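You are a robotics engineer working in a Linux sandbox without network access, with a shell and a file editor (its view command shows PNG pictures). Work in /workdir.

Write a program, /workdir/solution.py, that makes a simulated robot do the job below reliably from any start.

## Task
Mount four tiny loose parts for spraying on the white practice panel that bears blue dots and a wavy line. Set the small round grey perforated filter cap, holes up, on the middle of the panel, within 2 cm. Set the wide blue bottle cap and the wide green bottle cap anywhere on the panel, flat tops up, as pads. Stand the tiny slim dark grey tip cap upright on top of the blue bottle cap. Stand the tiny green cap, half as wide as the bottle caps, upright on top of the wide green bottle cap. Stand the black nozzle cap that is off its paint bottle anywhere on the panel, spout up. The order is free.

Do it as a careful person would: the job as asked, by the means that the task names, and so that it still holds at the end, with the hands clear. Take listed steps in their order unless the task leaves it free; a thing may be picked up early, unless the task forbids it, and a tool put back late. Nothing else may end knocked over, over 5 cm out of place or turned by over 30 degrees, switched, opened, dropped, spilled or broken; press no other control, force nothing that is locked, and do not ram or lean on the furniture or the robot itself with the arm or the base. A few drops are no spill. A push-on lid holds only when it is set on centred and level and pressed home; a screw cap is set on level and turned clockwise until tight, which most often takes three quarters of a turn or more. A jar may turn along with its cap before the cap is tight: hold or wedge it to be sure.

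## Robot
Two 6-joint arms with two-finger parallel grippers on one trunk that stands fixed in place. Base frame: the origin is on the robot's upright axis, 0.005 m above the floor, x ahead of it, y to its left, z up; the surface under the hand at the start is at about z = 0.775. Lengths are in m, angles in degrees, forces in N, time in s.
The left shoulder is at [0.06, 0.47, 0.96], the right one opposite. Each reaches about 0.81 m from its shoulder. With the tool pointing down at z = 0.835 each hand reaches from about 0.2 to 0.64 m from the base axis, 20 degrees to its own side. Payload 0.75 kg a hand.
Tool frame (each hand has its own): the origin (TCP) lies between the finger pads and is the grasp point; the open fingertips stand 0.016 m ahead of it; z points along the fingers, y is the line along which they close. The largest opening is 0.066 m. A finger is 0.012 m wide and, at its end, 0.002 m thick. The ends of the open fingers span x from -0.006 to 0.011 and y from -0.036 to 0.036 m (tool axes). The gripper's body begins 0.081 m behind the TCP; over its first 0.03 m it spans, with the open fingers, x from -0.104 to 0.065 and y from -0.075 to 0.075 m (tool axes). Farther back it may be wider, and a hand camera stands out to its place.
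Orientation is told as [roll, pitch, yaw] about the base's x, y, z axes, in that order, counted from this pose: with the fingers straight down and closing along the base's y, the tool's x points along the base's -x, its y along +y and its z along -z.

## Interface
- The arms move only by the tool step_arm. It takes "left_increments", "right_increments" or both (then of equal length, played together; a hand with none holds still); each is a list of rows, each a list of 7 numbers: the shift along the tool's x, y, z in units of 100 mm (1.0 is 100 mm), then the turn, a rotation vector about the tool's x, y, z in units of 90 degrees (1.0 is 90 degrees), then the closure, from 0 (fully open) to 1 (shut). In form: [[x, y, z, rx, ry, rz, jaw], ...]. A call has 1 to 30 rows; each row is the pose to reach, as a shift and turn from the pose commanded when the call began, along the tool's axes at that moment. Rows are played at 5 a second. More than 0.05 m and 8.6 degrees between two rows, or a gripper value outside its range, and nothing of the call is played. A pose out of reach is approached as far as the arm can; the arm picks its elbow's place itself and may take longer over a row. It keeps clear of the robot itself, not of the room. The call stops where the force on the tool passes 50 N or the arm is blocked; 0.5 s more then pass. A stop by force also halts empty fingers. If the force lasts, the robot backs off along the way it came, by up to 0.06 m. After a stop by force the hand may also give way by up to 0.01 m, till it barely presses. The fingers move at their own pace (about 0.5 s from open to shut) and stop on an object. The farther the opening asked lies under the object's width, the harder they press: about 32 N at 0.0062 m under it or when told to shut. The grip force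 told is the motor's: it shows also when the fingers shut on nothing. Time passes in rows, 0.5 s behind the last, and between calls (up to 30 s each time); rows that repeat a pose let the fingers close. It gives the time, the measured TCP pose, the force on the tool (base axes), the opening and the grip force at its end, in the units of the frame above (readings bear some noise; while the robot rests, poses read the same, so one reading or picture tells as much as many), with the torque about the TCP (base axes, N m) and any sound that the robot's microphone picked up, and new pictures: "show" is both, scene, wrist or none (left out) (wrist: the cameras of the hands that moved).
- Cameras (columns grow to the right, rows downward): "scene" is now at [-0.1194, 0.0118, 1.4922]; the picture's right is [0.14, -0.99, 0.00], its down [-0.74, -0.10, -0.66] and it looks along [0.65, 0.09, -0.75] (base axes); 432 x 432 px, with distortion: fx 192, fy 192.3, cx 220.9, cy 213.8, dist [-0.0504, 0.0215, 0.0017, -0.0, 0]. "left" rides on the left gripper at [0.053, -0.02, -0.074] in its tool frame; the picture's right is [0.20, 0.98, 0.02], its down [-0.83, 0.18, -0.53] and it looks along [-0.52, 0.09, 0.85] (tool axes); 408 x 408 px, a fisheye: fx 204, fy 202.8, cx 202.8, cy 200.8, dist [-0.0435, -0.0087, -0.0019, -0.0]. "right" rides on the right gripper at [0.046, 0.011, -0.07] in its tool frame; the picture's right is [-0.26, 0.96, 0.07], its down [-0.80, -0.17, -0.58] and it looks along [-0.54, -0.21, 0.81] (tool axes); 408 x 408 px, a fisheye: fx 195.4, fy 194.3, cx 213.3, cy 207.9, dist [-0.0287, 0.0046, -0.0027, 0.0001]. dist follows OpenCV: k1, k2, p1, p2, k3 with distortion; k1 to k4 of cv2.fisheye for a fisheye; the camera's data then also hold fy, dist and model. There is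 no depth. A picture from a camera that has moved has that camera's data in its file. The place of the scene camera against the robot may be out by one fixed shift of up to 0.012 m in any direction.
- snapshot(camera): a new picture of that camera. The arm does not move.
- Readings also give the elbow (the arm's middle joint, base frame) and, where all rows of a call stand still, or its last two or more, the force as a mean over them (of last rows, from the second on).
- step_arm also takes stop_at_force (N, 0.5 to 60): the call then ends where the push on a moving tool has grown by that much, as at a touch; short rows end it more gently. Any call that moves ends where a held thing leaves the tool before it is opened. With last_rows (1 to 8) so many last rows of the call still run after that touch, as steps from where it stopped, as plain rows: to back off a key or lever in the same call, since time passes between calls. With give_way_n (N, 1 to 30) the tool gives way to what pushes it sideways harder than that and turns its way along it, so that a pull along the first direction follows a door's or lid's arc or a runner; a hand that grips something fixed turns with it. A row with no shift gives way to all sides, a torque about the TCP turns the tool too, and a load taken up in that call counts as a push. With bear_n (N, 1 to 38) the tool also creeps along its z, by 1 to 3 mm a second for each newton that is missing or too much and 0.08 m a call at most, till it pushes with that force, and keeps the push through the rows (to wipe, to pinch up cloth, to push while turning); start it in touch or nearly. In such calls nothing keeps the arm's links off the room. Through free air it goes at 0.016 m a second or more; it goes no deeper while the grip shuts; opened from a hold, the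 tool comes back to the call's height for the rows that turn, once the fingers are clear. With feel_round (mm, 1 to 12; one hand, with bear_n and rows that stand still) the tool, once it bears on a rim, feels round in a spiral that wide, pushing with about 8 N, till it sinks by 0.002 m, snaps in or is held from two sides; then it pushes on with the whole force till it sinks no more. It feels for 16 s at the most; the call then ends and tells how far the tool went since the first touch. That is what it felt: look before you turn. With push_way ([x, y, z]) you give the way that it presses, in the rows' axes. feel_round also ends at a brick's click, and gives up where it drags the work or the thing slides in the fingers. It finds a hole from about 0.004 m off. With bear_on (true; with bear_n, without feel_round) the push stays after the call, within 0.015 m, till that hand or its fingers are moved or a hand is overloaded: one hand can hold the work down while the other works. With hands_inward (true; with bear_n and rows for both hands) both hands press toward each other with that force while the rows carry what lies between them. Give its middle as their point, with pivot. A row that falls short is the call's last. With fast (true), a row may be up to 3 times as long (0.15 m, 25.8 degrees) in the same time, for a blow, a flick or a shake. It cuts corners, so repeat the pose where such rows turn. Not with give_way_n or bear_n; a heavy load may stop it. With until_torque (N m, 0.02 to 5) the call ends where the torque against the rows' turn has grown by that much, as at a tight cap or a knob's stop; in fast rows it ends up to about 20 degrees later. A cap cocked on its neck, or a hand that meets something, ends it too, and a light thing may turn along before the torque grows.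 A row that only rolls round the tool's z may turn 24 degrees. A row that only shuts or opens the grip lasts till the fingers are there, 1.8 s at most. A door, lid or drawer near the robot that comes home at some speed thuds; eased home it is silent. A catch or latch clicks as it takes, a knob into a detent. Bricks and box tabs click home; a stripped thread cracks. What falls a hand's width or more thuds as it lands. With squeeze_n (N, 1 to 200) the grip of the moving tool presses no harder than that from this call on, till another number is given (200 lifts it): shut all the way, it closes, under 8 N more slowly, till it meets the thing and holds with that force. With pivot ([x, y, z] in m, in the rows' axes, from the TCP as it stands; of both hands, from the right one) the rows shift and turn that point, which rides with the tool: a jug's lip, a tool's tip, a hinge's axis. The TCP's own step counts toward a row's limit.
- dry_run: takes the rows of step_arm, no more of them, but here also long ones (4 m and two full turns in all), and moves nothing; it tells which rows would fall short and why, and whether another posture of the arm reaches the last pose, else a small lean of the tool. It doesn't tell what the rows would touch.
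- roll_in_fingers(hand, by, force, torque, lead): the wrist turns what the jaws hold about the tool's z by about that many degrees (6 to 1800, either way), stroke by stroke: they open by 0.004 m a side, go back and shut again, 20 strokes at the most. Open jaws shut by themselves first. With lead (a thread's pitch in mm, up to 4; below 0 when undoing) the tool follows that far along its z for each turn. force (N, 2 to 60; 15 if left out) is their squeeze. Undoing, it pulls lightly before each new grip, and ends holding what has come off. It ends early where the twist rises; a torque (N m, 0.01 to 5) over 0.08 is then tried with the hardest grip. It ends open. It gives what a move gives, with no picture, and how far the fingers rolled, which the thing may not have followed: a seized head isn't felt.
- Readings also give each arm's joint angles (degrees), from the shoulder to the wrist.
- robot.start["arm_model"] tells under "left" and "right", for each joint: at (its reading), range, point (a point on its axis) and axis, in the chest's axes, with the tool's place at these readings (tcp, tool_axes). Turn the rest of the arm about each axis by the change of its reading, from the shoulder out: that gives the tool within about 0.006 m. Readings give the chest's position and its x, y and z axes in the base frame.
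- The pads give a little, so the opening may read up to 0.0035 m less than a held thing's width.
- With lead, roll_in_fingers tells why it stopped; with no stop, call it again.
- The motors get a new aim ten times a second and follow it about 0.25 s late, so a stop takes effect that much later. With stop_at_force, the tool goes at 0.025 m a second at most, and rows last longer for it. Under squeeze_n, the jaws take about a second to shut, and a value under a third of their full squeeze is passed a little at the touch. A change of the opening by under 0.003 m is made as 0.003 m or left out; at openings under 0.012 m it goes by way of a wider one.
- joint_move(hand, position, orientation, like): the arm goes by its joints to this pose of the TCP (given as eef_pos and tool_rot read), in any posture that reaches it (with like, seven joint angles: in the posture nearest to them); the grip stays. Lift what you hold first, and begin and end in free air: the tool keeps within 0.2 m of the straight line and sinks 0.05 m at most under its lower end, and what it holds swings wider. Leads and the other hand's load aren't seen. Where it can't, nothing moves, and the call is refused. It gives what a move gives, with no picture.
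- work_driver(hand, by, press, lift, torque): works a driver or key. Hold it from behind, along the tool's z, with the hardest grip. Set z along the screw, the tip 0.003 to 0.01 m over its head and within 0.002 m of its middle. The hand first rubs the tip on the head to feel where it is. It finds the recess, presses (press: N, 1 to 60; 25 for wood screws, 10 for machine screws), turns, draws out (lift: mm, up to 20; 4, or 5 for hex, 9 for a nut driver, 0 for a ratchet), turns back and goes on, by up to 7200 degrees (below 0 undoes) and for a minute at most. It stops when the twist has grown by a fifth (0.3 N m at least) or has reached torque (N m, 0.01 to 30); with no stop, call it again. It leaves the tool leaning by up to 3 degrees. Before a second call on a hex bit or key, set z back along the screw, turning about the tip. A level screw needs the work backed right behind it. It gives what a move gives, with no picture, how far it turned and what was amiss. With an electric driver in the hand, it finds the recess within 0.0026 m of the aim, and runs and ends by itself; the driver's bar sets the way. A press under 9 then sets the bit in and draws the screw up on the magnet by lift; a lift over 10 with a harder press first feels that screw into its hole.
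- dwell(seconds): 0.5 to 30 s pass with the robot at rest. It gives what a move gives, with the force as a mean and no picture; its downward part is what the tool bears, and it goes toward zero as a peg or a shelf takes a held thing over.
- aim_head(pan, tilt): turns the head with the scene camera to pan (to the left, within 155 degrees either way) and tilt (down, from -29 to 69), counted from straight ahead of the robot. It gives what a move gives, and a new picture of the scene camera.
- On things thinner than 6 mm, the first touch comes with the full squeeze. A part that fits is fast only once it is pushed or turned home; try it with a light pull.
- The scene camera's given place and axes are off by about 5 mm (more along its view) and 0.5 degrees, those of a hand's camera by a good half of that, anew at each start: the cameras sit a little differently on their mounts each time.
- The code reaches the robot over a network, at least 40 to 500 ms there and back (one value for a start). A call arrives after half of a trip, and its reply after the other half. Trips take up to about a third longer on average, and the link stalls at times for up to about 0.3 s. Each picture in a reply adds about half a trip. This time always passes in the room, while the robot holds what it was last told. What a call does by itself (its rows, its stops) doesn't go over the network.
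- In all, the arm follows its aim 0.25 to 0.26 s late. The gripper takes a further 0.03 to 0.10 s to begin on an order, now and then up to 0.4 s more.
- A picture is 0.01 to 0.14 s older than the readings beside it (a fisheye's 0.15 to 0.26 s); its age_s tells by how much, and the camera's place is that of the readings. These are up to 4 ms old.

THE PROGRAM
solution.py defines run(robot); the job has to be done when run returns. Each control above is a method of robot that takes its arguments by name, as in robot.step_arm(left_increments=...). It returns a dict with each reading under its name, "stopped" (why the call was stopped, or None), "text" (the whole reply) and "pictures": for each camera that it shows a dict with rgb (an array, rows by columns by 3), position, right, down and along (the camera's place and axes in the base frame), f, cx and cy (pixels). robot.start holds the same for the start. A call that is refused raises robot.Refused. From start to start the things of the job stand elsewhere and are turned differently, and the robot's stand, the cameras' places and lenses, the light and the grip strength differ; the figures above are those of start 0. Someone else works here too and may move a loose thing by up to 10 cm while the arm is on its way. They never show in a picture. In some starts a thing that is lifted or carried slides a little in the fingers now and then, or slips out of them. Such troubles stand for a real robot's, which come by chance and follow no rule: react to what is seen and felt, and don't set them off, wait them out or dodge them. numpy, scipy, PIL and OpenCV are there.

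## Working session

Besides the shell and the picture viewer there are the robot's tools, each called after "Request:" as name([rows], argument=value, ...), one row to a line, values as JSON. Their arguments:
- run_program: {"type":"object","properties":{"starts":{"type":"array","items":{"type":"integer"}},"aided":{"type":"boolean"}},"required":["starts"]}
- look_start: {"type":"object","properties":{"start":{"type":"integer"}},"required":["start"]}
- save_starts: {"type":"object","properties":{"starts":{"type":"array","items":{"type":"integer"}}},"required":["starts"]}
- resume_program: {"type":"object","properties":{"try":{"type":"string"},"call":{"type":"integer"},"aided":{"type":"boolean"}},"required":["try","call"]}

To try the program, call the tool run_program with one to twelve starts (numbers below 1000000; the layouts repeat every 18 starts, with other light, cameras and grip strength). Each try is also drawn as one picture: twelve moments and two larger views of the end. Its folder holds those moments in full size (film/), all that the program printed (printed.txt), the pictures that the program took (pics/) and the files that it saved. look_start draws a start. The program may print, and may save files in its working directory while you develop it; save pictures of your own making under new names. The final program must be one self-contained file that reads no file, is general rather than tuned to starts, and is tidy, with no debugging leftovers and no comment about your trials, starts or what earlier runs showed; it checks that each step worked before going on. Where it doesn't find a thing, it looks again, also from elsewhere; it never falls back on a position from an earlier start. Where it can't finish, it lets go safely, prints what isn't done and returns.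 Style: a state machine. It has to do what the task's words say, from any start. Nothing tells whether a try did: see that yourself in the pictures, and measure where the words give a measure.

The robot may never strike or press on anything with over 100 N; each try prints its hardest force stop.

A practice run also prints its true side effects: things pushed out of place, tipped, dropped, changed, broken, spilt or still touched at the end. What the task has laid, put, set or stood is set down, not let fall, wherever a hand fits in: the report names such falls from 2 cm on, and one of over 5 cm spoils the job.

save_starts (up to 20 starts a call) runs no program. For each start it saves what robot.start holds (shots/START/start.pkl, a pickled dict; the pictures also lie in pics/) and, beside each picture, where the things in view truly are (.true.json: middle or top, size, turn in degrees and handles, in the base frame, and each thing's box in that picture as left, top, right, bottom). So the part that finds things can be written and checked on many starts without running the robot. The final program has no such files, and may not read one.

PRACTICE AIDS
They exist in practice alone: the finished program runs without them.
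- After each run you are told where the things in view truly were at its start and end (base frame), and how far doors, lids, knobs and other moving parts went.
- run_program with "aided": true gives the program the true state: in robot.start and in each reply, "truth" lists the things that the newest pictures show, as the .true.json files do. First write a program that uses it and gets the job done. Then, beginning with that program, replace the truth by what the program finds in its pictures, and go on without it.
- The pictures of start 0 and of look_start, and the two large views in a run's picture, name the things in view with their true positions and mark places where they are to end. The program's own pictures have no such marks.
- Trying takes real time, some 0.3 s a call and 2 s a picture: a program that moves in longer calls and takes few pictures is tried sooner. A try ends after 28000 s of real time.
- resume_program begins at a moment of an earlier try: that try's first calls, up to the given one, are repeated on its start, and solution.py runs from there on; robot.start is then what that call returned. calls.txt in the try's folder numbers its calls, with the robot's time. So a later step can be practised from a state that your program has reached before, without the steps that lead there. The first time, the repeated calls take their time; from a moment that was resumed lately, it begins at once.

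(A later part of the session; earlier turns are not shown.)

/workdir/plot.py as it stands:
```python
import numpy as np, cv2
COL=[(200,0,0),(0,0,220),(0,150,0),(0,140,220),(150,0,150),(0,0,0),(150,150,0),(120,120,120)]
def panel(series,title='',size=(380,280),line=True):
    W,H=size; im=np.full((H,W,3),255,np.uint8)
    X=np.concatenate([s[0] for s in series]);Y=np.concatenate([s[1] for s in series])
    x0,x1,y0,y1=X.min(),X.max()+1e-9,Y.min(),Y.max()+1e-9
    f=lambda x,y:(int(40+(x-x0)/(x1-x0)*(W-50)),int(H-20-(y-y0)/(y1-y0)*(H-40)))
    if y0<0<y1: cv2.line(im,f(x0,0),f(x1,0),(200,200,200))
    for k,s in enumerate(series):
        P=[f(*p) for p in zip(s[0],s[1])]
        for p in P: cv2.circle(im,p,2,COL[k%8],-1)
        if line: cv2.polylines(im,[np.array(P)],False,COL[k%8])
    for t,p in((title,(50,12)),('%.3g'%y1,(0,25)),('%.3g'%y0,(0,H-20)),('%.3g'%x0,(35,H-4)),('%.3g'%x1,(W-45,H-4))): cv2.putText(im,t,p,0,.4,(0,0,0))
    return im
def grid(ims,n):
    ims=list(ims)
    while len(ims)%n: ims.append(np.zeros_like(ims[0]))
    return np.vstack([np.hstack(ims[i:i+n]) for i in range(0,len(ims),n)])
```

```bash
cd /workdir && cat src/p3_see.py src/p4_arm.py
```

```text
# ---------------------------------------------------------------- the parts and the panel

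@dataclass(frozen=True)
class Part:
    """A round part. Its rims are circles that show when it stands upright, each given as
    radius and height in mm, weight as an edge, and weight for being lighter inside."""

    name: str
    diameter: float
    height: float
    grip: float     # how far above its foot the fingertips take it
    colour: tuple   # of its top against the bench: lighter, greener than red, bluer than green
    rims: tuple


BOTTLE_CAP_RIMS = ((16.8, 16, 0.6, 0), (17, 0.5, 0.5, 0))
FILTER = Part("filter cap", 24 * MM, 8.3 * MM, 3 * MM, (0, 0.05, 0.15),
              ((11.5, 8.3, 0.45, 0.15), (8.5, 8.3, 0, -0.3), (7.3, 8.3, -0.2, 0), (4.5, 8.3, 0, -0.2)))
BLUE_PAD = Part("blue bottle cap", 34 * MM, 16 * MM, 4.5 * MM, (-0.1, 0.55, 0.5), BOTTLE_CAP_RIMS)
GREEN_PAD = Part("green bottle cap", 34 * MM, 16 * MM, 4.5 * MM, (-0.3, 0.65, -0.17), BOTTLE_CAP_RIMS)
GREEN_CAP = Part("tiny green cap", 17 * MM, 13 * MM, 4 * MM, (-0.27, 0.6, -0.45),
                 ((8.5, 13, 0.65, 0), (8.7, 1, 0.5, 0)))
NOZZLE = Part("nozzle cap", 24 * MM, 33 * MM, 4.5 * MM, (-0.55, 0.06, 0.09),
              ((12, 14, 0.45, 0), (5.5, 17, 0.25, -0.35), (12, 0.5, 0.3, -0.3)))
TIP_CAP = Part("tip cap", 11 * MM, 20 * MM, 10 * MM, (-0.5, 0.09, 0.06),
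               ((3.6, 19.5, 0.42, -0.28), (5.5, 3, 0.3, 0.2), (3, 3, 0, -0.3), (10, 3, 0, -0.25)))
PARTS = (FILTER, BLUE_PAD, GREEN_PAD, GREEN_CAP, NOZZLE, TIP_CAP)
COLOUR_AXES = np.float32([[1 / 3, 1 / 3, 1 / 3], [-1, 1, 0], [0, -1, 1]])
COLOUR_LEEWAY = np.float32([0.55, 0.23, 0.26])


def ring_mean(field, radius, cell, winding=0):
    """The mean on a circle round each cell; a complex field is unwound so many times."""
    offsets = lattice(radius + 2 * cell, cell) @ [1, 1j]
    weights = np.exp(-2 * ((abs(offsets) - radius) / cell) ** 2)
    kernel = np.exp(1j * winding * np.angle(offsets)) * weights / weights.sum()
    kernel = kernel.reshape(round(len(kernel) ** 0.5), -1)
    return sum(cv2.filter2D(np.float32(side(field)), -1, np.float32(side(kernel)))
               for side in ((np.real, np.imag) if winding else (np.real,)))


def likeness(part, view, points, cell):
    """How much a picture shows the part standing on each point of a grid, and how surely."""
    score, sure = 0, 0
    for index, (radius, height, edge, light) in enumerate(part.rims):
        tone, mask = view.flattened(points + height * MM * UP, 1.4)
        along_x, along_y = np.gradient(blur(tone, 0.5 * MM / cell), cell / MM, axis=(0, 1))
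        slopes = (along_x + 1j * along_y) * mask[..., None]
        if edge:
            lines = grey(slopes ** 2) / (blur(grey(abs(slopes) ** 2), MM / cell) + 0.04 ** 2)
            score += edge * ring_mean(lines, radius * MM, cell, 2)
        if light:
            shading = grey(slopes) / np.hypot(abs(grey(slopes)), 0.05)
            score -= light * ring_mean(shading, radius * MM, cell, 1)
        sure += ring_mean(mask, radius * MM, cell) / len(part.rims)
        if index == 0:
            total, shown = (ring_mean(layer, 0.65 * radius * MM, cell)
                            for layer in ((tone - view.gain) * mask[..., None], mask))
            colour = total / (shown[..., None] + 1e-3) @ COLOUR_AXES.T
            score -= shown * np.clip(length((colour - part.colour) / COLOUR_LEEWAY) - 1, 0, 1)
    return score, sure


def find(part, views, points):
    """The score of the part's standing on each point of a level grid."""
    cell = points[1, 0, 0] - points[0, 0, 0]
    scores, weights = np.zeros((2,) + points.shape[:2])
    for view in views:
        near = abs(points - view.eye[:3, 3]) < 1.3 * view.eye[2, 3]
        window = np.ix_(near[:, 0, 0], near[0, :, 1])
        if min(points[window].shape[:2]) > 10:
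            score, sure = likeness(part, view, points[window], cell)
            sharpness = (0.2 / length(points[window] - view.eye[:3, 3])) ** 2
            scores[window] += sharpness * score
            weights[window] += sharpness * sure
    return scores / np.maximum(weights + 0.2, 1)


def around(centre, radius, cell):
    """A level grid for seeking a part near a place, and its cells within the radius."""
    margin = radius + 22 * MM
    points = at_height(map_points(cell, centre[:2] - margin, [2 * margin] * 2), centre[2])
    return points, length(points - centre) < radius


PANEL_HALF = np.array([75, 50]) * MM
PANEL_THICKNESS = 3 * MM


def whiteness(views):
    """A map layer: 1 where the pictures show white, -1 where not, 0 where they show nothing."""
    points = at_height(map_points(), PANEL_THICKNESS)
    flats = (view.flattened(points) for view in views)
    return np.float32(np.sign(sum(2 * panel_like(tone, mask) - mask for tone, mask in flats)))


def outline_contrast(white, centres, angle):
    """Along the panel's outline: 1 where it is white inside and not outside."""
    corners = np.array([[1, 1], [-1, 1], [-1, -1], [1, -1]])
    outline = np.linspace(corners, np.roll(corners, 1, 0), 12, endpoint=False).reshape(-1, 2)
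    inside, outside = (Bench.at(white, centres[..., None, :2] + outline * (PANEL_HALF + margin)
                                @ turn(angle * UP)[:2, :2].T) for margin in (-4 * MM, 4 * MM))
    return (inside - outside) / 2, abs(inside * outside)


def panel_gone(panel, view):
    """Whether a picture shows that the panel is no longer at this pose."""
    contrast, seen = outline_contrast(whiteness([view]), panel[:3, 3], np.arctan2(panel[1, 0], panel[0, 0]))
    return seen.sum() > 16 and contrast @ seen < 0.4 * seen.sum()


def find_panel(views):
    """The pose of the panel's top, or None."""
    white = blur(whiteness(views), 2)
    centres, angles = map_points(6 * MM).reshape(-1, 3), np.radians(np.arange(0, 180, 6))
    for _ in range(2):
        scores = np.array([outline_contrast(white, centres, a)[0].mean(-1) for a in angles])
        a, c = np.unravel_index(scores.argmax(), scores.shape)
        panel = pose(turn(angles[a] * UP), at_height(centres[c], PANEL_THICKNESS))
        centres = centres[c, :2] + lattice(6 * MM, MM)
        angles = angles[a] + np.radians(np.arange(-5, 5.1, 0.5))
    return panel if scores.max() > 0.65 else None


# ---------------------------------------------------------------- arms

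class Arm:
    """One arm: its kinematics, the error of its readings and the friction of its joints."""

    JOINTS = [0, 1, 3, 4, 5, 6]
    # Likely size of: joint offsets, tool shift, tool turn, base shift, base tilt, joint sag.
    ERROR_SPREAD = np.r_[[0.02] * 3, [0.04] * 3, [0.002] * 3, [0.02] * 3,
                         0.003, 0.003, 0.015, 0.003, 0.003, [0.03] * 3]

    def __init__(self, robot, hand):
        self.robot, self.hand = robot, hand
        start, model = robot.start, robot.start["arm_model"][hand]
        chest = np.array(start["chest position"])
        self.home = np.radians(model["at"])[self.JOINTS]
        self.limits = np.radians(model["range"])[self.JOINTS]
        self.pivots = np.array(model["point"])[self.JOINTS] + chest
        self.axes = unit(np.array(model["axis"])[self.JOINTS])
        self.home_tool = pose(Rotation.from_matrix(np.transpose(model["tool_axes"])).as_matrix(),
                              model["tcp"] + chest)
        self.errors = np.zeros(len(self.ERROR_SPREAD))
        self.local_error = np.zeros(6)
        self.opening, self.dropped = FULL_OPENING, False
        self.read(start)
        self.lead = np.mean(self.friction(self.joints), 0)
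        self.camera = Camera(start["pictures"][hand], self.reading)

    def read(self, reply):
        self.reading = pose(attitude(*reply[self.hand + "_tool_rot"]), reply[self.hand + "_eef_pos"])
        rough = np.radians(reply[self.hand + "_joint angles"])[self.JOINTS]
        self.joints = self.inverse(self.reading, rough)
        self.width, self.squeeze = reply[self.hand + "_width"], reply[self.hand + "_finger_force"]

    def forward(self, joints):
        """The tool's pose at these joint angles, and how it moves with each."""
        frame, axes, pivots = np.eye(4), [], []
        for axis, pivot, angle in zip(self.axes, self.pivots, joints - self.home):
            axes.append(frame[:3, :3] @ axis)
            pivots.append(carried(frame, pivot))
            rotation = turn(axis * angle)
            frame = frame @ pose(rotation, pivot - rotation @ pivot)
        tool = frame @ self.home_tool
        return tool, np.c_[np.cross(axes, tool[:3, 3] - pivots), axes].T

    def inverse(self, goal, joints):
        for _ in range(30):
            tool, rates = self.forward(joints)
            miss = gap(goal, tool)
            if np.abs(miss).max() < 1e-5:
                break
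            change = np.linalg.solve(rates.T @ rates + 1e-5 * np.eye(6), rates.T @ miss)
            joints = joints + change / max(1, np.abs(change).max() / 0.3)
        return joints

    def error_basis(self, joints):
        """How each of the arm's errors shifts and turns the tool at these joint angles."""
        tool, rates = self.forward(joints)
        tilt = np.c_[np.cross(np.eye(2, 3), tool[:3, 3] - self.pivots[1]), np.eye(2, 3)].T
        sag = rates[:, [1, 2, 4]] * rates[2, [1, 2, 4]]
        return np.c_[rates, np.kron(np.eye(2), tool[:3, :3]), np.eye(6, 3), tilt, sag]

    def error(self, joints):
        return self.error_basis(joints) @ self.errors + self.local_error - [0, 0, BENCH_GUESS, 0, 0, 0]

    def tool(self):
        """The tool's true pose in the bench frame."""
        return nudged(self.reading, self.error(self.joints))

    def on_own_side(self, place):
        return np.multiply(place, [1, np.sign(self.pivots[1, 1]), 1])

    def aim(self, place, lean=10, twist=0):
        """The tool's pose with the fingertips at a place, leaning away from the shoulder."""
        way = np.subtract(place[:2], self.pivots[1, :2])
        rotation = attitude(0, -lean, np.degrees(np.arctan2(way[1], way[0])) + twist)
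        return pose(rotation, place - rotation @ FINGERTIP)

    def posture(self, tool):
        """The distance from shoulder to wrist at a pose, and the wrist's bend in degrees."""
        shoulder, elbow, wrist = self.pivots[[1, 2, 4]]
        span = carried(tool, within(self.home_tool, wrist)) + BENCH_GUESS * UP - shoulder
        upper, fore, stretch = length(np.array([elbow - shoulder, wrist - elbow, span]))
        dip = np.arccos(min((fore ** 2 + stretch ** 2 - upper ** 2) / (2 * fore * stretch), 1))
        forearm = turn(dip * unit(np.cross(UP, span))) @ unit(span)
        return stretch, np.degrees(np.arccos(forearm @ tool[:3, 2]))

    def friction(self, joints):
        """How far its command leads each joint while the angle falls, and while it rises."""
        reach = length(self.forward(joints)[0][:2, 3] - self.pivots[1, :2])
        return np.radians([[-0.13, -4.6 * reach, -0.65, -0.08, -0.22, -0.08],
                           [0.13, -0.25, 0.1, 0.08, 0.08, 0.08]])

    def follow(self, path, **options):
        """Play a list of joint angles, allowing for friction. Returns the robot's reply."""
        start = before = self.joints
        origin, rows = np.linalg.inv(self.forward(start + self.lead)[0]), []
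        for joints in path:
            travel, friction = joints - before, self.friction(joints)
            lack = np.where(travel < 0, *friction) - self.lead
            self.lead += lack * np.minimum(abs(travel) / np.where(lack * travel > 0, 0.003, 0.02), 1)
            if not travel.any():
                self.lead = friction.mean(0)
            step = gap(origin @ self.forward(joints + self.lead)[0], np.eye(4))
            rows.append([*step[:3] * 10, *step[3:] * 2 / np.pi, 1 - self.opening / FULL_OPENING])
            before = joints
        options[self.hand + "_increments"] = np.round(rows, 7).tolist()
        reply = self.robot.step_arm(**options)
        self.read(reply)
        # Most of what a joint fell short is still in its command; a stop clears the command.
        fading = 0.3 * np.minimum(abs(self.joints - start) / 0.02, 1)
        self.lead += (before - self.joints) * (1 - fading)
        if reply["stopped"]:
            self.lead[:] = 0
            self.dropped |= "left the tool" in reply["stopped"]
        return reply

    def move(self, goal, pace=20 * MM):
        """Go straight to a true pose. Returns whether the arm got there without a stop."""
        start = self.tool()
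        change = gap(goal, start)
        count = 2 + int(max(length(change[:3]) / pace, length(change[3:]) / 0.07))
        speeds = np.r_[0.5, np.ones(count - 2), 0.5]
        path, joints = [], self.joints
        for share in np.cumsum(speeds) / speeds.sum():
            for _ in range(2):
                joints = self.inverse(nudged(nudged(start, share * change), -self.error(joints)), joints)
            path.append(joints)
        return not any(self.follow(path[k:k + 30])["stopped"] for k in range(0, count, 30))

    def settle(self, goal, nudges=8):
        """Work the tool onto a place near by, without turning the stiff shoulder back."""
        for _ in range(nudges):
            miss = gap(goal, self.tool())[:3]
            if length(miss) < 1.2 * MM:
                break
            rates = self.forward(self.joints)[1][:3]
            rates[:, 1] *= rates[:, 1] @ miss > 0 and self.lead[1] > -0.015
            if self.follow([self.joints + 0.8 * np.linalg.pinv(rates) @ miss])["stopped"]:
                return False
        return True

    def rest(self, **options):
        """Hold still, with no push left in the joints."""
        return self.follow([self.joints], **options)

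    def set_fingers(self, opening):
        """Move the fingers, and wait until they are there or press on something."""
        self.opening, self.dropped = opening, False
        for _ in range(5):
            self.rest(squeeze_n=SQUEEZE)
            if self.width > opening - 3 * MM if opening else self.squeeze > SQUEEZE / 2:
                break

    def view(self):
        return View(self, self.rest(show="wrist")["pictures"][self.hand])
```

```bash
cd /workdir && cat src/p5_job.py src/dev.py
```

```text
# ---------------------------------------------------------------- grips

PLAY = 9 * MM           # between an open finger and the part
HOVER = 55 * MM         # the empty hand travels this far above its grip
CARRY_HEIGHT = 35 * MM  # a carried part passes at least this high over the bench
HOPELESS = 100          # the cost of a grip that cannot be made


@dataclass
class Grip:
    """How a hand holds a part that stands at a place."""

    arm: Arm
    part: Part
    foot: np.ndarray
    lean: float
    twist: float

    def tool(self, lift=0.0):
        lowest_corner = 7.5 * MM * abs(np.sin(np.radians(self.lean)))
        height = max(self.part.grip, 2.5 * MM + lowest_corner) + lift
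        return self.arm.aim(self.foot + height * UP, self.lean, self.twist)


def finger_points(opening):
    """Points on the fingers' surface, tool frame."""
    return np.array([(x, side * (opening / 2 / MM + y), 16.3 - up)
                     for up in (0, 6, 12, 20, 30, 45) for side in (-1, 1)
                     for x in np.linspace(-1.5 - 0.36 * up, 7.6 + 0.25 * up, 4)
                     for y in (0.1 * up, 2.2 + 0.43 * up)]) * MM


def clearance(points, places):
    """The least distance from some points to the parts standing at their places."""
    return min([np.maximum(length(points[:, :2] - foot[:2]) - part.diameter / 2,
                           points[:, 2] - foot[2] - part.height).min()
                for part, foot in places.items()], default=1.0)


def cheapest(options):
    return min(options, key=lambda option: option[0])


def handiest_grip(arm, part, foot, lean, usual_twist, others):
    """The cost and grip that best keep the fingers clear and the arm within easy reach."""
    options, fingers = [], finger_points(part.diameter + 2 * PLAY)
    for twist in range(-90, 91, 15):
        grip = Grip(arm, part, foot, lean, twist)
        stretch, bend = arm.posture(grip.tool(HOVER))[0], arm.posture(grip.tool())[1]
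        room = clearance(carried(grip.tool(), fingers), others)
        cost = (((twist - usual_twist) / 60) ** 2 + (lean / 35) ** 2 + (twist * lean / 1200) ** 2
                + (max(0, 14 * MM - room) / (5 * MM)) ** 2
                + (max(0, stretch - 0.555, 0.26 - stretch) / 0.02) ** 2
                + (max(0, 28 - bend) / 8) ** 2
                + 20 * length(foot[:2] - arm.pivots[1, :2]))
        options.append((cost + HOPELESS * (stretch > 0.595 or bend < 14 or room < 2 * MM), grip))
    return cheapest(options)


def plan_transfer(arms, part, source, targets, twist, others):
    """The grips for taking a part and for setting it on one of the targets, or None."""
    options = [(HOPELESS, None)]
    for arm in arms:
        for lean in range(0, 26, 5):
            taking_cost, taking = handiest_grip(arm, part, source, lean, twist, others)
            for target in targets if taking_cost < HOPELESS else ():
                setting_cost, setting = handiest_grip(arm, part, target, lean, twist, others)
                options.append((taking_cost + setting_cost, (taking, setting)))
    return cheapest(options)[1]


# ---------------------------------------------------------------- what is known of the bench

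PADS = {GREEN_CAP: GREEN_PAD, TIP_CAP: BLUE_PAD}
PANEL_SPOTS = np.array([(u, v, 0) for u in (-50, 50) for v in (-25, 25)]) * MM
BETWEEN_HANDS = np.array([0.38, 0.0, 0.0])
FAINT, PLAIN = 0.35, 0.5    # the least score of a part seen from afar, and from close by


class Scene:
    """Where the panel and the parts were last seen."""

    def __init__(self, bench):
        self.bench = bench
        self.panel, self.panel_lost = pose(np.eye(3), BETWEEN_HANDS), True
        self.places = dict.fromkeys(PARTS, BETWEEN_HANDS)
        self.lost = set(PARTS)
        self.leads = {part: [] for part in PARTS}   # other places that look nearly as likely

    def others(self, part):
        return {other: foot for other, foot in self.places.items()
                if other != part and other not in self.lost}

    def top_of(self, part):
        return self.places[part] + part.height * UP

    def inside_panel(self, point):
        """How far a point lies within the panel's outline."""
        return (PANEL_HALF - abs(within(self.panel, point)[:2])).min()

    def ground(self, point):
        """The place on the panel or the bench under a point."""
        return at_height(point, PANEL_THICKNESS * (self.inside_panel(point) > 0))

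    def identify(self, views):
        """Seek everything that is lost in a set of pictures."""
        if self.panel_lost:
            panel = find_panel(views)
            if panel is None:
                return
            self.panel, self.panel_lost = panel, False
        for part in [part for part in PARTS if part in self.lost]:
            grids = [(map_points(), 0.75 + 0.25 * self.bench.top), around(self.panel[:3, 3], 0.09, MM)]
            if part in PADS:
                grids += [around(self.top_of(pad), pad.diameter / 2, MM) for pad in PADS.values()]
            scores = np.concatenate([(find(part, views, points) * weight).ravel() for points, weight in grids])
            points = np.concatenate([points.reshape(-1, 3) for points, _ in grids])
            least = max(scores.max() - 0.1, FAINT)
            while scores.max() > least and len(self.leads[part]) < 3:
                foot = points[scores.argmax()]
                self.leads[part].append(foot if foot[2] > PANEL_THICKNESS else self.ground(foot))
                scores[length(points[:, :2] - foot[:2]) < part.diameter] = 0
            self.follow_lead(part)

    def confirm(self, part, views, least=PLAIN, radius=12 * MM):
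        """Measure a part's place. Returns whether it stands near where it was thought to."""
        points, near = around(self.places[part], radius, MM / 2)
        scores = find(part, views, points) * near
        if scores.max() > least:
            self.leads[part] = [points.reshape(-1, 3)[scores.argmax()]]
        self.follow_lead(part)
        return scores.max() > least

    def follow_lead(self, part):
        """Give up a part's place for the next lead; with no lead, the part is lost."""
        if self.leads[part]:
            self.places[part] = self.leads[part].pop(0)
            self.lost.discard(part)
        else:
            self.lost.add(part)

    def mounted(self, part):
        if part in self.lost or self.panel_lost:
            return False
        foot = self.places[part]
        if part in PADS:
            pad = PADS[part]
            return self.mounted(pad) and length(foot - self.top_of(pad)) < (pad.diameter - part.diameter) / 2
        from_middle = length(foot - self.panel[:3, 3])
        if part == FILTER:
            return from_middle < 10 * MM
        return from_middle > 40 * MM and self.inside_panel(foot) > part.diameter / 2

    def free(self, part, spots, room=6 * MM):
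        return [spot for spot in spots
                if all(length(spot[:2] - foot[:2]) > (part.diameter + other.diameter) / 2 + room
                       for other, foot in self.others(part).items())]

    def targets(self, part):
        if part in PADS:
            return [self.top_of(PADS[part])] if self.mounted(PADS[part]) else []
        return self.free(part, [self.panel[:3, 3]] if part == FILTER else carried(self.panel, PANEL_SPOTS))

    def stopovers(self, part):
        """Bare places that both hands reach."""
        spots = [spot for spot in self.free(part, BETWEEN_HANDS + at_height(lattice(0.12, 0.02), 0), 25 * MM)
                 if self.inside_panel(spot) < -35 * MM
                 and self.bench.at(self.bench.level, spot[:2] + lattice(0.04, 0.02)).min() > 0.5]
        return sorted(spots, key=lambda spot: spot[0] + 1.5 * abs(spot[1]))[:3]


# ---------------------------------------------------------------- the job

# Places for the left hand's fingertips; the right hand's are their mirror images.
LOOKOUTS = [(x, y, 0.115) for y, row in ((0.38, (0.33, 0.26)),
                                        (0.29, (0.24, 0.32, 0.40, 0.47)),
                                        (0.17, (0.50, 0.41, 0.32, 0.24)),
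                                        (0.05, (0.24, 0.32, 0.40, 0.47))) for x in row]
PARKING = (0.28, 0.38, 0.21)
MOST_ATTEMPTS = 12      # at moving one part
MOST_SEARCHES = 4       # for one thing
MOST_INSPECTIONS = 4


class Job:
    """The state machine: each state is a method that returns the next one."""

    def __init__(self, robot):
        self.arms = [Arm(robot, hand) for hand in HANDS]
        self.lookouts = [(arm, arm.on_own_side(place)) for arm in self.arms for place in LOOKOUTS]
        self.arm = None         # the one that is out over the bench
        self.scene = self.taking = self.setting = None
        self.held = None        # the part in the fingers
        self.offset = None      # from the grip as planned to the grip as made
        self.tries = Counter()

    def park(self, arm):
        arm.opening = FULL_OPENING
        arm.move(arm.aim(arm.on_own_side(PARKING), 0), 25 * MM)

    def take_turn(self, arm):
        if self.arm not in (None, arm):
            self.park(self.arm)
        self.arm = arm

    def sweep(self, lookouts):
        views = []
        for arm, place in lookouts:
            self.take_turn(arm)
            arm.opening = FULL_OPENING
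            arm.move(arm.aim(place), 25 * MM)
            views.append(arm.view())
        return views

    def look(self):
        """Take a picture, and bring the hand's pose and the scene up to date."""
        view = self.arm.view()
        if self.held:
            view.hide(self.held.diameter / 2 + 3 * MM)
        if self.scene.bench.locate(view):
            self.arm.local_error += gap(view.tool, self.arm.tool())
        if self.tries["search", "panel"] < MOST_SEARCHES:
            self.scene.panel_lost |= panel_gone(self.scene.panel, view)
        return view

    def let_go(self):
        """Open the fingers and raise the hand."""
        self.held = None
        self.arm.rest()
        self.arm.set_fingers(self.taking.part.diameter + 2 * PLAY)
        tool = self.arm.tool()
        self.arm.move(shifted(tool, (HOVER + 10 * MM - carried(tool, FINGERTIP)[2]) * UP), 8 * MM)

    def lost_hold(self):
        return self.arm.dropped or self.arm.width < 0.4 * self.taking.part.diameter

    def survey(self):
        """Map the bench and find the things on it."""
        for arm in self.arms:
            self.park(arm)
        views = self.sweep(self.lookouts)
        for arm in self.arms:
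            arm.camera.calibrate([view for view in views if view.arm is arm])
        for view in views:
            view.field = view.camera.open_field(view.width)
        align_views(views)
        self.scene = Scene(Bench(views))
        self.scene.identify(views)
        return self.choose

    def sought(self):
        """The lost things that are still worth a search, with their last places."""
        scene = self.scene
        things = {part: scene.places[part] for part in PARTS if part in scene.lost}
        if scene.panel_lost:
            things = {"panel": scene.panel[:3, 3]}
        return {thing: place for thing, place in things.items()
                if self.tries["search", thing] < MOST_SEARCHES}

    def choose(self):
        """Decide what to do next."""
        scene = self.scene
        if self.sought():
            return self.search
        if scene.panel_lost:
            return self.finish
        for part in PARTS:
            if part in scene.lost or scene.mounted(part) or self.tries["move", part] >= MOST_ATTEMPTS:
                continue
            for targets in (scene.targets(part), scene.stopovers(part)) if scene.targets(part) else ():
                twist = (0, 0, 45, -45)[self.tries["move", part] % 4]
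                plan = plan_transfer(self.arms, part, scene.places[part], targets, twist, scene.others(part))
                if plan:
                    self.taking, self.setting = plan
                    self.tries["move", part] += 1
                    return self.approach
        return self.inspect if self.tries["inspect"] < MOST_INSPECTIONS else self.finish

    def search(self):
        """Look for a lost thing round its last place, each time from more places."""
        thing, last_place = next(iter(self.sought().items()))
        self.tries["search", thing] += 1
        nearest = np.argsort([length(place - last_place) for _, place in self.lookouts])
        chosen = [self.lookouts[k] for k in sorted(nearest[:10 * self.tries["search", thing]])]
        views = self.sweep(sorted(chosen, key=lambda lookout: lookout[0] is not self.arm))
        self.scene.identify([view for view in views if self.scene.bench.locate(view)])
        return self.choose

    def approach(self):
        """Bring the open fingers over the part, measuring its place on the way down."""
        grip, scene = self.taking, self.scene
        self.take_turn(grip.arm)
        for lift, opening, pace in ((HOVER, FULL_OPENING, 20 * MM),
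                                    (22 * MM, grip.part.diameter + 2 * PLAY, 8 * MM)):
            self.arm.opening = opening
            if not self.arm.move(grip.tool(lift), pace):
                return self.withdraw
            view = self.look()
            if not (view.located and scene.confirm(grip.part, [view])) or scene.panel_lost:
                return self.withdraw
            if length(scene.places[grip.part] - grip.foot) > 4 * MM:
                return self.withdraw
            grip.foot = scene.places[grip.part]
        return self.grasp

    def grasp(self):
        """Close the fingers on the part."""
        arm, part, goal = self.arm, self.taking.part, self.taking.tool()
        if not (arm.move(goal, 6 * MM) and arm.settle(goal)):
            return self.withdraw
        arm.set_fingers(0)
        if self.lost_hold() or arm.width > part.diameter + 5 * MM:
            self.scene.lost.add(part)
            return self.withdraw
        self.held, self.offset = part, np.linalg.inv(goal) @ arm.tool()
        self.offset[1, 3] = 0       # the closing fingers have centred the part
        return self.carry

    def carry(self):
        """Take the part over its target, and see that the target is still there."""
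        taking, setting, scene = self.taking, self.setting, self.scene
        way = np.linspace(taking.foot, setting.foot, 40)[:, :2]
        height = max([CARRY_HEIGHT] + [
            foot[2] + other.height + 12 * MM for other, foot in scene.others(self.held).items()
            if length(way - foot[:2]).min() < (self.held.diameter + other.diameter) / 2 + 12 * MM])
        going_back = setting is taking
        for grip, pace in ((taking, 8 * MM), (setting, 12 * MM)):
            arrived = self.arm.move(grip.tool(height - grip.foot[2]) @ self.offset, pace)
            if self.lost_hold():
                return self.recover
            if not (arrived or going_back):
                return self.take_back
        view, pad = self.look(), PADS.get(self.held)
        if going_back:
            return self.set_down
        if pad and setting.foot[2] > PANEL_THICKNESS:
            if not scene.confirm(pad, [view], FAINT):
                return self.take_back
            setting.foot = scene.top_of(pad)
        return self.take_back if scene.panel_lost else self.set_down

    def take_back(self):
        self.setting = self.taking
        return self.carry

    def set_down(self):
        """Lower the part until it stands, let go, and see where it is."""
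        arm, part, goal = self.arm, self.held, self.setting.tool() @ self.offset
        if arm.move(goal, 5 * MM):
            arm.settle(shifted(arm.tool(), np.clip(gap(goal, arm.tool())[2], -3 * MM, 0) * UP), 1)
        if self.lost_hold():
            return self.recover
        self.scene.places[part] = self.setting.foot
        self.let_go()
        self.scene.confirm(part, [self.look()])
        return self.choose

    def recover(self):
        """The part has left the fingers: see where it fell."""
        part = self.held
        self.scene.places[part] = self.scene.ground(carried(self.arm.tool(), FINGERTIP))
        self.let_go()
        self.scene.confirm(part, [self.look()], radius=40 * MM)
        return self.choose

    def withdraw(self):
        self.let_go()
        return self.choose

    def inspect(self):
        """See from both sides that everything mounted still stands."""
        self.tries["inspect"] += 1
        scene = self.scene
        mounted = [part for part in PARTS if scene.mounted(part)]
        nearest = np.argsort([length(place - scene.panel[:3, 3]) for _, place in self.lookouts])
        chosen = [self.lookouts[k] for k in sorted(nearest[:4])]
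        views = self.sweep(sorted(chosen, key=lambda lookout: lookout[0] is not self.arm))
        for view in views:
            scene.bench.locate(view)
            scene.panel_lost |= panel_gone(scene.panel, view)
        for part in mounted:
            scene.confirm(part, views, FAINT)
        return self.finish if all(map(scene.mounted, mounted)) else self.choose

    def finish(self):
        """Take the hands away and tell what is left undone."""
        self.take_turn(None)
        for part in PARTS:
            if not self.scene.mounted(part):
                print(f"Not done: the {part.name} is not mounted.")


def run(robot):
    state = Job(robot).survey
    while state:
        state = state()


# ================= dev logger
import pickle, time, traceback
np.set_printoptions(precision=1, suppress=True, linewidth=200)
LOG = []; TXT = []; EXTRA = {'views': []}
def say(*a): TXT.append(' '.join(str(x) for x in a))
class Rec:
    def __init__(s, r): s.r = r; s.start = r.start; s.Refused = r.Refused; LOG.append(('start', {}, r.start))
    def __getattr__(s, n):
        def f(**k):
            r = getattr(s.r, n)(**k); LOG.append((n, k, r))
            if r['stopped']: say('   STOPPED', len(LOG) - 1, r['stopped'])
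            for l in r['text'].split('\n'):
                if 'sound' in l.lower() or 'heard' in l.lower(): say('   SOUND', l)
            return r
        return f
def wrap(cls, name, after):
    old = getattr(cls, name)
    def f(self, *a, **k):
        r = old(self, *a, **k); after(self, r, *a, **k); return r
    setattr(cls, name, f)
def _mv(a, r, goal, pace=20 * MM, **k):
    say('   mv', len(LOG) - 1, a.hand[0], carried(goal, FINGERTIP) * 1000, 'err', gap(a.tool(), goal)[:3] * 1000, np.degrees(gap(a.tool(), goal)[3:]), 'F', LOG[-1][2][a.hand + '_contact_force'])
    EXTRA.setdefault('moves', []).append((len(LOG) - 1, a.hand, goal, a.tool(), a.joints, a.lead.copy(), pace))
wrap(Arm, 'move', _mv)
wrap(Arm, 'set_fingers', lambda a, r, o, **k: say('   fingers', len(LOG) - 1, '%.1f -> %.1f' % (o * 1000, a.width * 1000), LOG[-1][2][a.hand + '_finger_force']))
VIEWS = {}
def _vw(a, v): v.call = len(LOG) - 1
def _keep(v): VIEWS[v.call] = (v.call, v.arm.hand, v.tool, v.gain)
wrap(Bench, 'locate', lambda b, r, v: _keep(v))
wrap(Bench, '__init__', lambda b, r, vs: [_keep(v) for v in vs])
wrap(Arm, 'view', _vw)
NAMES = {'filter cap': 'fi', 'bottle cap': 'bo', 'small tip cap': 'tip', 'spare green cap': 'sm', 'nozzle cap': 'no', 'practice panel': 'pa'}
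def _lk(j, v, *a, **k):
    tips = carried(v.tool, FINGERTIP)
    T = [t for t in LOG[v.call][2].get('truth', []) if t['name'] in NAMES and length(t['centre'][:2] - tips[:2]) < .035 and t['name'][0] != 'p']
    say('   look', v.call, int(v.matches), 'le', j.arm.local_error[:3] * 1000, np.degrees(j.arm.local_error[3:]), 'w %.1f' % (v.width * 1000), 'tips', tips * 1000,
        *['| %s %s foot %.1f tilt %s' % (NAMES[t['name']], np.array(t['centre'][:2]) * 1000, t['foot_top_z'][0] * 1000, t.get('tilt')) for t in T])
wrap(Job, 'look', _lk)
_find = find
def find(part, views, points):
    S = _find(part, views, points); i = S.argmax(); P = points.reshape(-1, 3)
    say('   find' if len(points) > 60 else '   rev', part.name, len(views), P[i] * 1000, '%.2f / %.2f' % (S.max(), S.ravel()[length(P - P[i]) > .008].max())); return S
def run(robot):
    t0 = time.time(); job = Job(Rec(robot)); state = job.survey; seq = []
    try:
        while state:
            n = state.__name__; seq.append(n[:3]); g = job.taking
            say(n.upper(), 't=%.0f' % LOG[-1][2]['time_s'], *((g.part.name, g.arm.hand, g.lean, g.twist, job.setting.twist) if n == 'approach' else ()))
            state = state()
    except Exception:
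        say(traceback.format_exc()); print(traceback.format_exc()[-600:])
    print(' '.join(seq).replace('cho app gra car set', '*'), '| real %.0f cpu %.0f MB %d' % (time.time() - t0, time.process_time(), __import__('resource').getrusage(0).ru_maxrss // 1024))
    open('dev.txt', 'w').write('\n'.join(TXT) + '\n')
    EXTRA['views'] = [VIEWS[k] for k in sorted(VIEWS)]
    EXTRA['arms'] = {a.hand: (a.errors, a.camera.mount) for a in job.arms}
    pickle.dump((LOG, EXTRA), open('log.pkl', 'wb'))
```

```bash
cd /workdir; cat load.py pics.py c8.py c9.py; ls runs | tail -40; sed -n 1,200p runs/015_start15/dev.txt | sed -n 55,110p
```

```text
import glob,pickle,time,sys
exec(compile(''.join(open(f).read() for f in sorted(glob.glob('/workdir/src/p*.py'))),'/workdir/all.py','exec'))
open('/workdir/all.py','w').write(''.join(open(f).read() for f in sorted(glob.glob('/workdir/src/p*.py'))))
np.set_printoptions(precision=2,suppress=True,linewidth=200)
from plot import grid
class FR:
    def __init__(s,st):s.start=st
def truth_of(reps):
    T={}
    for x in reps:
        for t in x['truth']:
            n={'filter cap':'filter','practice panel':'panel','bottle cap':'blue' if t['centre'][1]<0 else 'green','small tip cap':'tip','spare green cap':'small','nozzle cap':'nozzle'}.get(t['name'])
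            if n and t['centre'][2]<.85:T[n]=t
    return T
def survey(f,cache=True):
    log=pickle.load(open(f,'rb'));rb=FR(log[0][2]);arms={h:Arm(rb,h) for h in HANDS};V=[]
    for h,a in arms.items():
        vs=[]
        for t,c,r in log:
            if t[:2]=='sv':a.read(r);vs.append(View(a,r['pictures'][h]))
        a.camera.calibrate(vs)
        for v in vs:v.field=a.camera.open_field(v.width)
        V+=vs
    cf=f.replace('log.pkl','ba.pkl').replace('runs/','v/').replace('/ba','_ba')
    if cache and glob.glob(cf):
        T,E=pickle.load(open(cf,'rb'))
        for v,t in zip(V,T):v.tool=t
        for h in HANDS:arms[h].errors=E[h]
    else:
        align_views(V);pickle.dump(([v.tool for v in V],{h:arms[h].errors for h in HANDS}),open(cf,'wb'))
    return log,arms,V,truth_of([r for t,c,r in log if t[0]=='s' and t!='shut'])
FILES=sorted(glob.glob('runs/00[57]*/log.pkl'))
def show(t): return np.clip(np.exp(t)-10,0,255).astype(np.uint8)
def full(f):
    log,arms,V,T=survey(f);cf=f.replace('log.pkl','be.pkl').replace('runs/','v/').replace('/be','_be')
    N=[]
    for t,c,r in log:
        if t=='near':
            for h,a in arms.items():
                a.read(r);v=View(a,r['pictures'][h]);v.truth=truth_of([r]);N.append(v)
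    if glob.glob(cf):
        d,g,n=pickle.load(open(cf,'rb'));B=Bench.__new__(Bench);B.__dict__=d
        for v,x in zip(V,g):v.gain=x
        for v,x in zip(N,n):v.gain,v.tool=x
    else:
        t0=time.time();B=Bench(V);t1=time.time()
        for v in N:
            g=v.tool;B.locate(v)
        print(f[5:16],'%.1f %.2f'%(t1-t0,time.time()-t1),[int(v.matches) for v in N],gap(v.tool,g)*1000)
        pickle.dump((B.__dict__,[v.gain for v in V],[(v.gain,v.tool) for v in N]),open(cf,'wb'))
    return log,arms,V,T,B,N
def replay(d):
    """views of a dev run, by call number"""
    L,X=pickle.load(open('runs/%s/log.pkl'%d,'rb'));rb=FR(L[0][2]);arms={h:Arm(rb,h) for h in HANDS};V={}
    for h,a in arms.items():a.errors,a.camera.mount=X['arms'][h]
    for call,h,tool,gain in X['views']:
        a=arms[h];a.read(L[call][2]);v=View(a,L[call][2]['pictures'][h]);v.tool,v.gain,v.call=tool,gain,call;V[call]=v
        v.truth=L[call][2].get('truth',[])
    return L,arms,V
def slim(V):
    for v in V:
        v.arm.robot=None
    return V
import sys,pickle,cv2,numpy as np
from plot import grid
ims=[]
for a in sys.argv[1:]:
    d,cs=a.split(':');L,X=pickle.load(open('runs/%s/log.pkl'%d,'rb'))
    for c in cs.split(','):
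        for h,p in L[int(c)][2]['pictures'].items():
            im=p['rgb'][..., :3].copy();cv2.putText(im,d[-3:]+':'+c,(2,14),0,.5,(255,255,0));ims.append(im[:330])
cv2.imwrite('v/a.png',grid(ims,4)[...,::-1])
# colours of parts in close views + panel whiteness
from load import *
import re
KEY={p.name:p for p in PARTS};R={};W=[]
for d in sorted(glob.glob('runs/01[34]*/log.pkl')):
    d=d[5:-8];L,arms,V=replay(d);call=None
    for l in open('runs/%s/dev.txt'%d):
        m=re.match(r'   look (\d+)',l)
        if m:
            call=int(m[1]);v=V[call]
            pa=[t for t in v.truth if t['name']=='practice panel']
            if pa and length(pa[0]['centre'][:2]-v.tool[:2,3])<.1:
                P=at_height(map_points(3*MM),.003);tone,mask=v.flattened(P);w=tone.min(2);dist=length(P[...,:2]-pa[0]['centre'][:2])
                a=w[mask&(dist<.05)];b=w[mask&(dist>.1)&(dist<.14)]
                if len(a)>50 and len(b)>50:W.append((np.percentile(a,75),np.percentile(b,95),np.percentile(w[mask],30),v.gain.min(),int(d.split('t')[-1]),call))
        m=re.match(r'   find (.*) 1 \[(.*)\] (\S+)',l)
        if m and float(m[3])>.55:
            p=KEY[m[1]];c=np.array(m[2].split(),float)/1000;v=V[call];r,h=p.rims[0][:2];a=np.linspace(0,6.28,30)
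            t,k=v.flattened(c+np.c_[.45*r*np.cos(a),.45*r*np.sin(a),h+0*a]*MM,2)
            if k.sum()>20:R.setdefault(p,[]).append((t[k]-v.gain).mean(0)@COLOUR_AXES.T)
    del L,V
for p,v in R.items():print(p.name,len(v),p.colour,'\n',np.percentile(v,[0,5,50,95,100],axis=0).T)
W=np.array(W);pickle.dump(W,open('v/W.pkl','wb'))
pc=lambda x:np.percentile(x,[0,2,10,50,90,98,100])
print('panel',np.exp(pc(W[:,0])),'bench95',np.exp(pc(W[:,1])));print('rel30 panel',pc(W[:,0]-W[:,2]),'bench',pc(W[:,1]-W[:,2]));print('relgain panel',pc(W[:,0]-W[:,3]),'bench',pc(W[:,1]-W[:,3]));print('diff',pc(W[:,0]-W[:,1]))
print(W[((W[:,4]==9)&(W[:,5]==100))|((W[:,4]==11)&(W[:,5]==96))|((W[:,4]==5)&(W[:,5]==81))|((W[:,4]==13)&(W[:,5]==80))])
# per transfer: slide in fingers, panel drag
import re,sys,glob,pickle,numpy as np
np.set_printoptions(precision=1,suppress=True)
for d in sorted(glob.glob('runs/%s*/log.pkl'%sys.argv[1])):
    L,X=pickle.load(open(d,'rb'));txt=open(d.replace('log.pkl','dev.txt')).read()
    def pan(c):
        p=[t['centre'][:2] for t in L[c][2].get('truth',[]) if t['name']=='practice panel'];return np.array(p[0])*1000 if p else np.nan*np.ones(2)
    for blk in txt.split('APPROACH')[1:]:
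        blk=blk.split('CHOOSE')[0]
        if 'SET_DOWN' not in blk or 'TAKE_BACK' in blk:continue
        head=blk.split('\n')[0];g=blk.split('GRASP')[1].split('CARRY')[0];c=blk.split('CARRY')[1].split('SET_DOWN')[0];s=blk.split('SET_DOWN')[1]
        key={'filter':'fi','blue':'bo','green':'bo','tiny':'sm','nozzle':'no','tip':'tip'}[head.split()[1]]
        z0=re.findall(r'\| %s \[.*?\] foot (\S+)'%key,blk.split('GRASP')[0])
        m=re.search(r'look (\d+).*tips \[(.*?)\]',c);c1=int(m[1]);tz=float(m[2].split()[2]);f=re.findall(r'\| %s \[.*?\] foot (\S+) tilt (\S+)'%key,c)
        if not f or not z0:continue
        f=max(f)
        m=re.search(r'mv (\d+) . \[(.*?)\] err \[(.*?)\]',s);gz=float(m[2].split()[2])-(19 if key in('sm','tip') else 3);n=int(re.search(r'fingers (\d+)',s)[1])-int(m[1])-1
        c2=int(re.findall(r'look (\d+)',s)[-1]);drag=pan(c2)-pan(c1);slide=tz-(float(f[0])-float(z0[0]))-gz
        if np.hypot(*drag)>1.5 or abs(slide)>2 or n>3 or float(f[1])>2:print(d[9:-8],head,'slide %.1f tilt %s'%(slide,f[1]),'errz',m[3].split()[2],'settles',n,'drag',drag,re.search(r'-> (.*)',g)[1])
012_start0
012_start1
013_start1
013_start10
013_start19
013_start2
013_start20
013_start3
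013_start4
013_start5
013_start6
013_start7
013_start8
013_start9
014_start11
014_start12
014_start13
014_start14
014_start15
014_start16
014_start17
014_start2
014_start4
014_start5
014_start6
014_start9
015_start11
015_start13
015_start14
015_start15
015_start17
015_start24
015_start26
015_start34
015_start36
015_start39
015_start43
015_start9
016_start15
017_start15
   look 63 366 le [-0.6 -0.4 -0.1] [-0.1 -0.   0. ] w 42.0 tips [ 417.7 -215.4   28.2] | fi [ 411. -218.] foot 786.0 tilt 0
   find filter cap 1 [ 418.  -216.5    0. ] 1.10 / 0.24
GRASP t=120
   mv 64 r [ 418.  -216.5    3.2] err [-0.   0.8  1.6] [ 0.1 -0.2  0. ] F [3.2, 3.3, 6.8]
   fingers 67 0.0 -> 23.0 5.6
CARRY t=125
   mv 68 r [ 418.1 -216.5   37.9] err [-0.4 -1.5 -3.6] [-0.3  0.5  0. ] F [-1.8, -1.1, -10.4]
   mv 69 r [436.1 -65.9  37.9] err [ 0.4 -0.9  0. ] [-0.1  0.3 -0.2] F [-16.6, -19.8, 0.1]
   look 70 248 le [-0.1 -0.2 -0.6] [-0. -0. -0.] w 23.0 tips [437.1 -66.6  37.3] | fi [430. -68.] foot 821.0 tilt 0
SET_DOWN t=132
   mv 71 r [436.1 -65.9   5.9] err [ 0.9 -0.2  1.6] [ 0.4 -0.1 -0.2] F [3.8, 3.9, 5.3]
   fingers 74 42.0 -> 42.0 0.0
   mv 75 r [436.8 -66.3  65. ] err [-1.1 -0.5 -3.3] [-0.3  0.2  0.4] F [-1.5, -0.7, -9.4]
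   look 76 499 le [-0.5  0.1 -0.6] [-0.1  0.1 -0. ] w 42.0 tips [435.7 -67.1  62.4] | fi [430. -68.] foot 789.0 tilt 0
   find filter cap 1 [437. -66.   3.] 0.77 / 0.22
CHOOSE t=140
APPROACH t=140 blue bottle cap right 0 0 0
   mv 77 r [ 511.  -164.    59.5] err [-0.3  0.3  1. ] [-0.1 -0.  -0.1] F [-22.5, -16.0, -1.2]
   look 78 660 le [ 0.1  0.6 -1.3] [ 0.   0.  -0.1] w 65.9 tips [ 511.2 -163.6   59.8] | bo [ 504. -166.] foot 786.0 tilt 0
   find blue bottle cap 1 [ 511. -164.    0.] 1.01 / 0.25
   mv 79 r [ 511.  -164.    26.5] err [0.5 1.1 1. ] [ 0.2 -0.3 -0.2] F [5.5, 3.1, 5.5]
   look 80 400 le [-0.4  0.4 -1.2] [-0.1  0.1 -0.1] w 50.9 tips [ 511.3 -163.2   27.4] | bo [ 504. -166.] foot 786.0 tilt 0
   find blue bottle cap 1 [ 511. -164.    0.] 1.15 / 0.34
GRASP t=148
   mv 81 r [ 511.  -164.     4.5] err [0.2 0.7 1. ] [ 0.  -0.2 -0.2] F [3.6, 4.2, 6.2]
   fingers 84 0.0 -> 33.1 8.5
CARRY t=153
   mv 85 r [ 510.5 -164.4   38.1] err [-1.4 -0.5 -4.9] [-0.3  0.4  0. ] F [-1.5, -2.0, -9.0]
   mv 86 r [380.2 -73.4  38.1] err [ 1.3 -1.3 -2.1] [-0.1  0.1 -0.2] F [16.1, 19.6, -3.0]
   look 87 440 le [-0.   0.2 -0.4] [ 0.1 -0.1  0.1] w 32.7 tips [381.3 -75.3  36.9] | bo [375. -76.] foot 820.0 tilt 0
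SET_DOWN t=160
   mv 88 r [380.2 -73.4   6.1] err [ 1.4 -0.   3.3] [ 0.2 -0.2 -0.1] F [3.2, 3.0, 4.9]
   fingers 91 52.0 -> 51.7 0.0
   mv 92 r [381.7 -73.   65. ] err [-0.6 -0.4 -3.6] [-0.2  0.2  0.2] F [-1.6, -1.2, -10.0]
   look 93 615 le [ 0.1  0.4 -0.5] [ 0.1 -0.   0. ] w 51.7 tips [381.2 -73.7  61.7] | bo [367. -69.] foot 845.0 tilt 2
   find blue bottle cap 1 [381.5 -53.4   3. ] 0.23 / 0.22
CHOOSE t=169
SEARCH t=169
   mv 94 r [ 500. -170.  115.] err [-1.1  0.6 -0.2] [-0.1  0.2 -0. ] F [-0.8, 0.5, -7.3]
   mv 96 r [ 410. -170.  115.] err [ 1.8 -0.5  0.6] [ 0.2 -0.1 -0. ] F [15.9, 12.9, -0.4]
   mv 98 r [ 320. -170.  115.] err [ 0.8 -0.6  0.5] [ 0.1 -0.2 -0.2] F [11.9, 13.4, -1.1]
   mv 100 r [240. -50. 115.] err [-0.3 -1.5  1.7] [ 0.3 -0.2 -0.1] F [-6.2, -16.9, -2.2]
   mv 102 r [320. -50. 115.] err [-1.7 -0.9  1.5] [ 0.  -0.2  0.2] F [-10.1, -16.5, -1.9]
   mv 104 r [400. -50. 115.] err [-1.4  0.7  0.1] [-0.2 -0.1  0.2] F [-14.7, -17.6, -2.5]
   mv 106 r [470. -50. 115.] err [-0.3 -0.  -0.5] [-0.  -0.1  0.1] F [-21.6, -22.2, -4.7]
   mv 108 r [ 280. -380.  210.] err [ 0.8  2.2 -0.4] [-0.  -0.1  0.1] F [12.4, 6.7, 3.2]
   mv 109 l [320.  50. 115.] err [-0.6  2.2  1.1] [-0.  -0.1  0.3] F [-10.6, 16.7, -2.1]
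   mv 111 l [400.  50. 115.] err [-0.2  0.5 -0.4] [-0.  -0.   0.1] F [-15.7, 16.2, -2.6]
   mv 113 l [470.  50. 115.] err [-0.4 -0.5 -0.7] [-0.  -0.  -0.2] F [-22.5, 22.1, -5.1]
   find blue bottle cap 10 [482. 225.   0.] 0.24 / 0.12
   find blue bottle cap 10 [522.  44.   3.] -0.47 / -0.53
CHOOSE t=202
SEARCH t=202
   mv 115 l [500. 170. 115.] err [ 0.8 -1.2 -1.8] [ 0.2  0.3 -0.1] F [20.7, -13.4, 0.5]
   mv 117 l [410. 170. 115.] err [ 0.9 -0.2 -0.6] [ 0.1 -0.   0. ] F [16.1, -12.1, 0.3]
   mv 119 l [320. 170. 115.] err [ 1.6  0.9 -0.8] [0.3 0.1 0.2] F [12.0, -12.5, -0.8]
```

```bash
cd /workdir && python3 pics.py 015_start15:80,87,93,95 015_start11:126,131,133,138 015_start36:127,129,154,156
```

```text
(no output)
```

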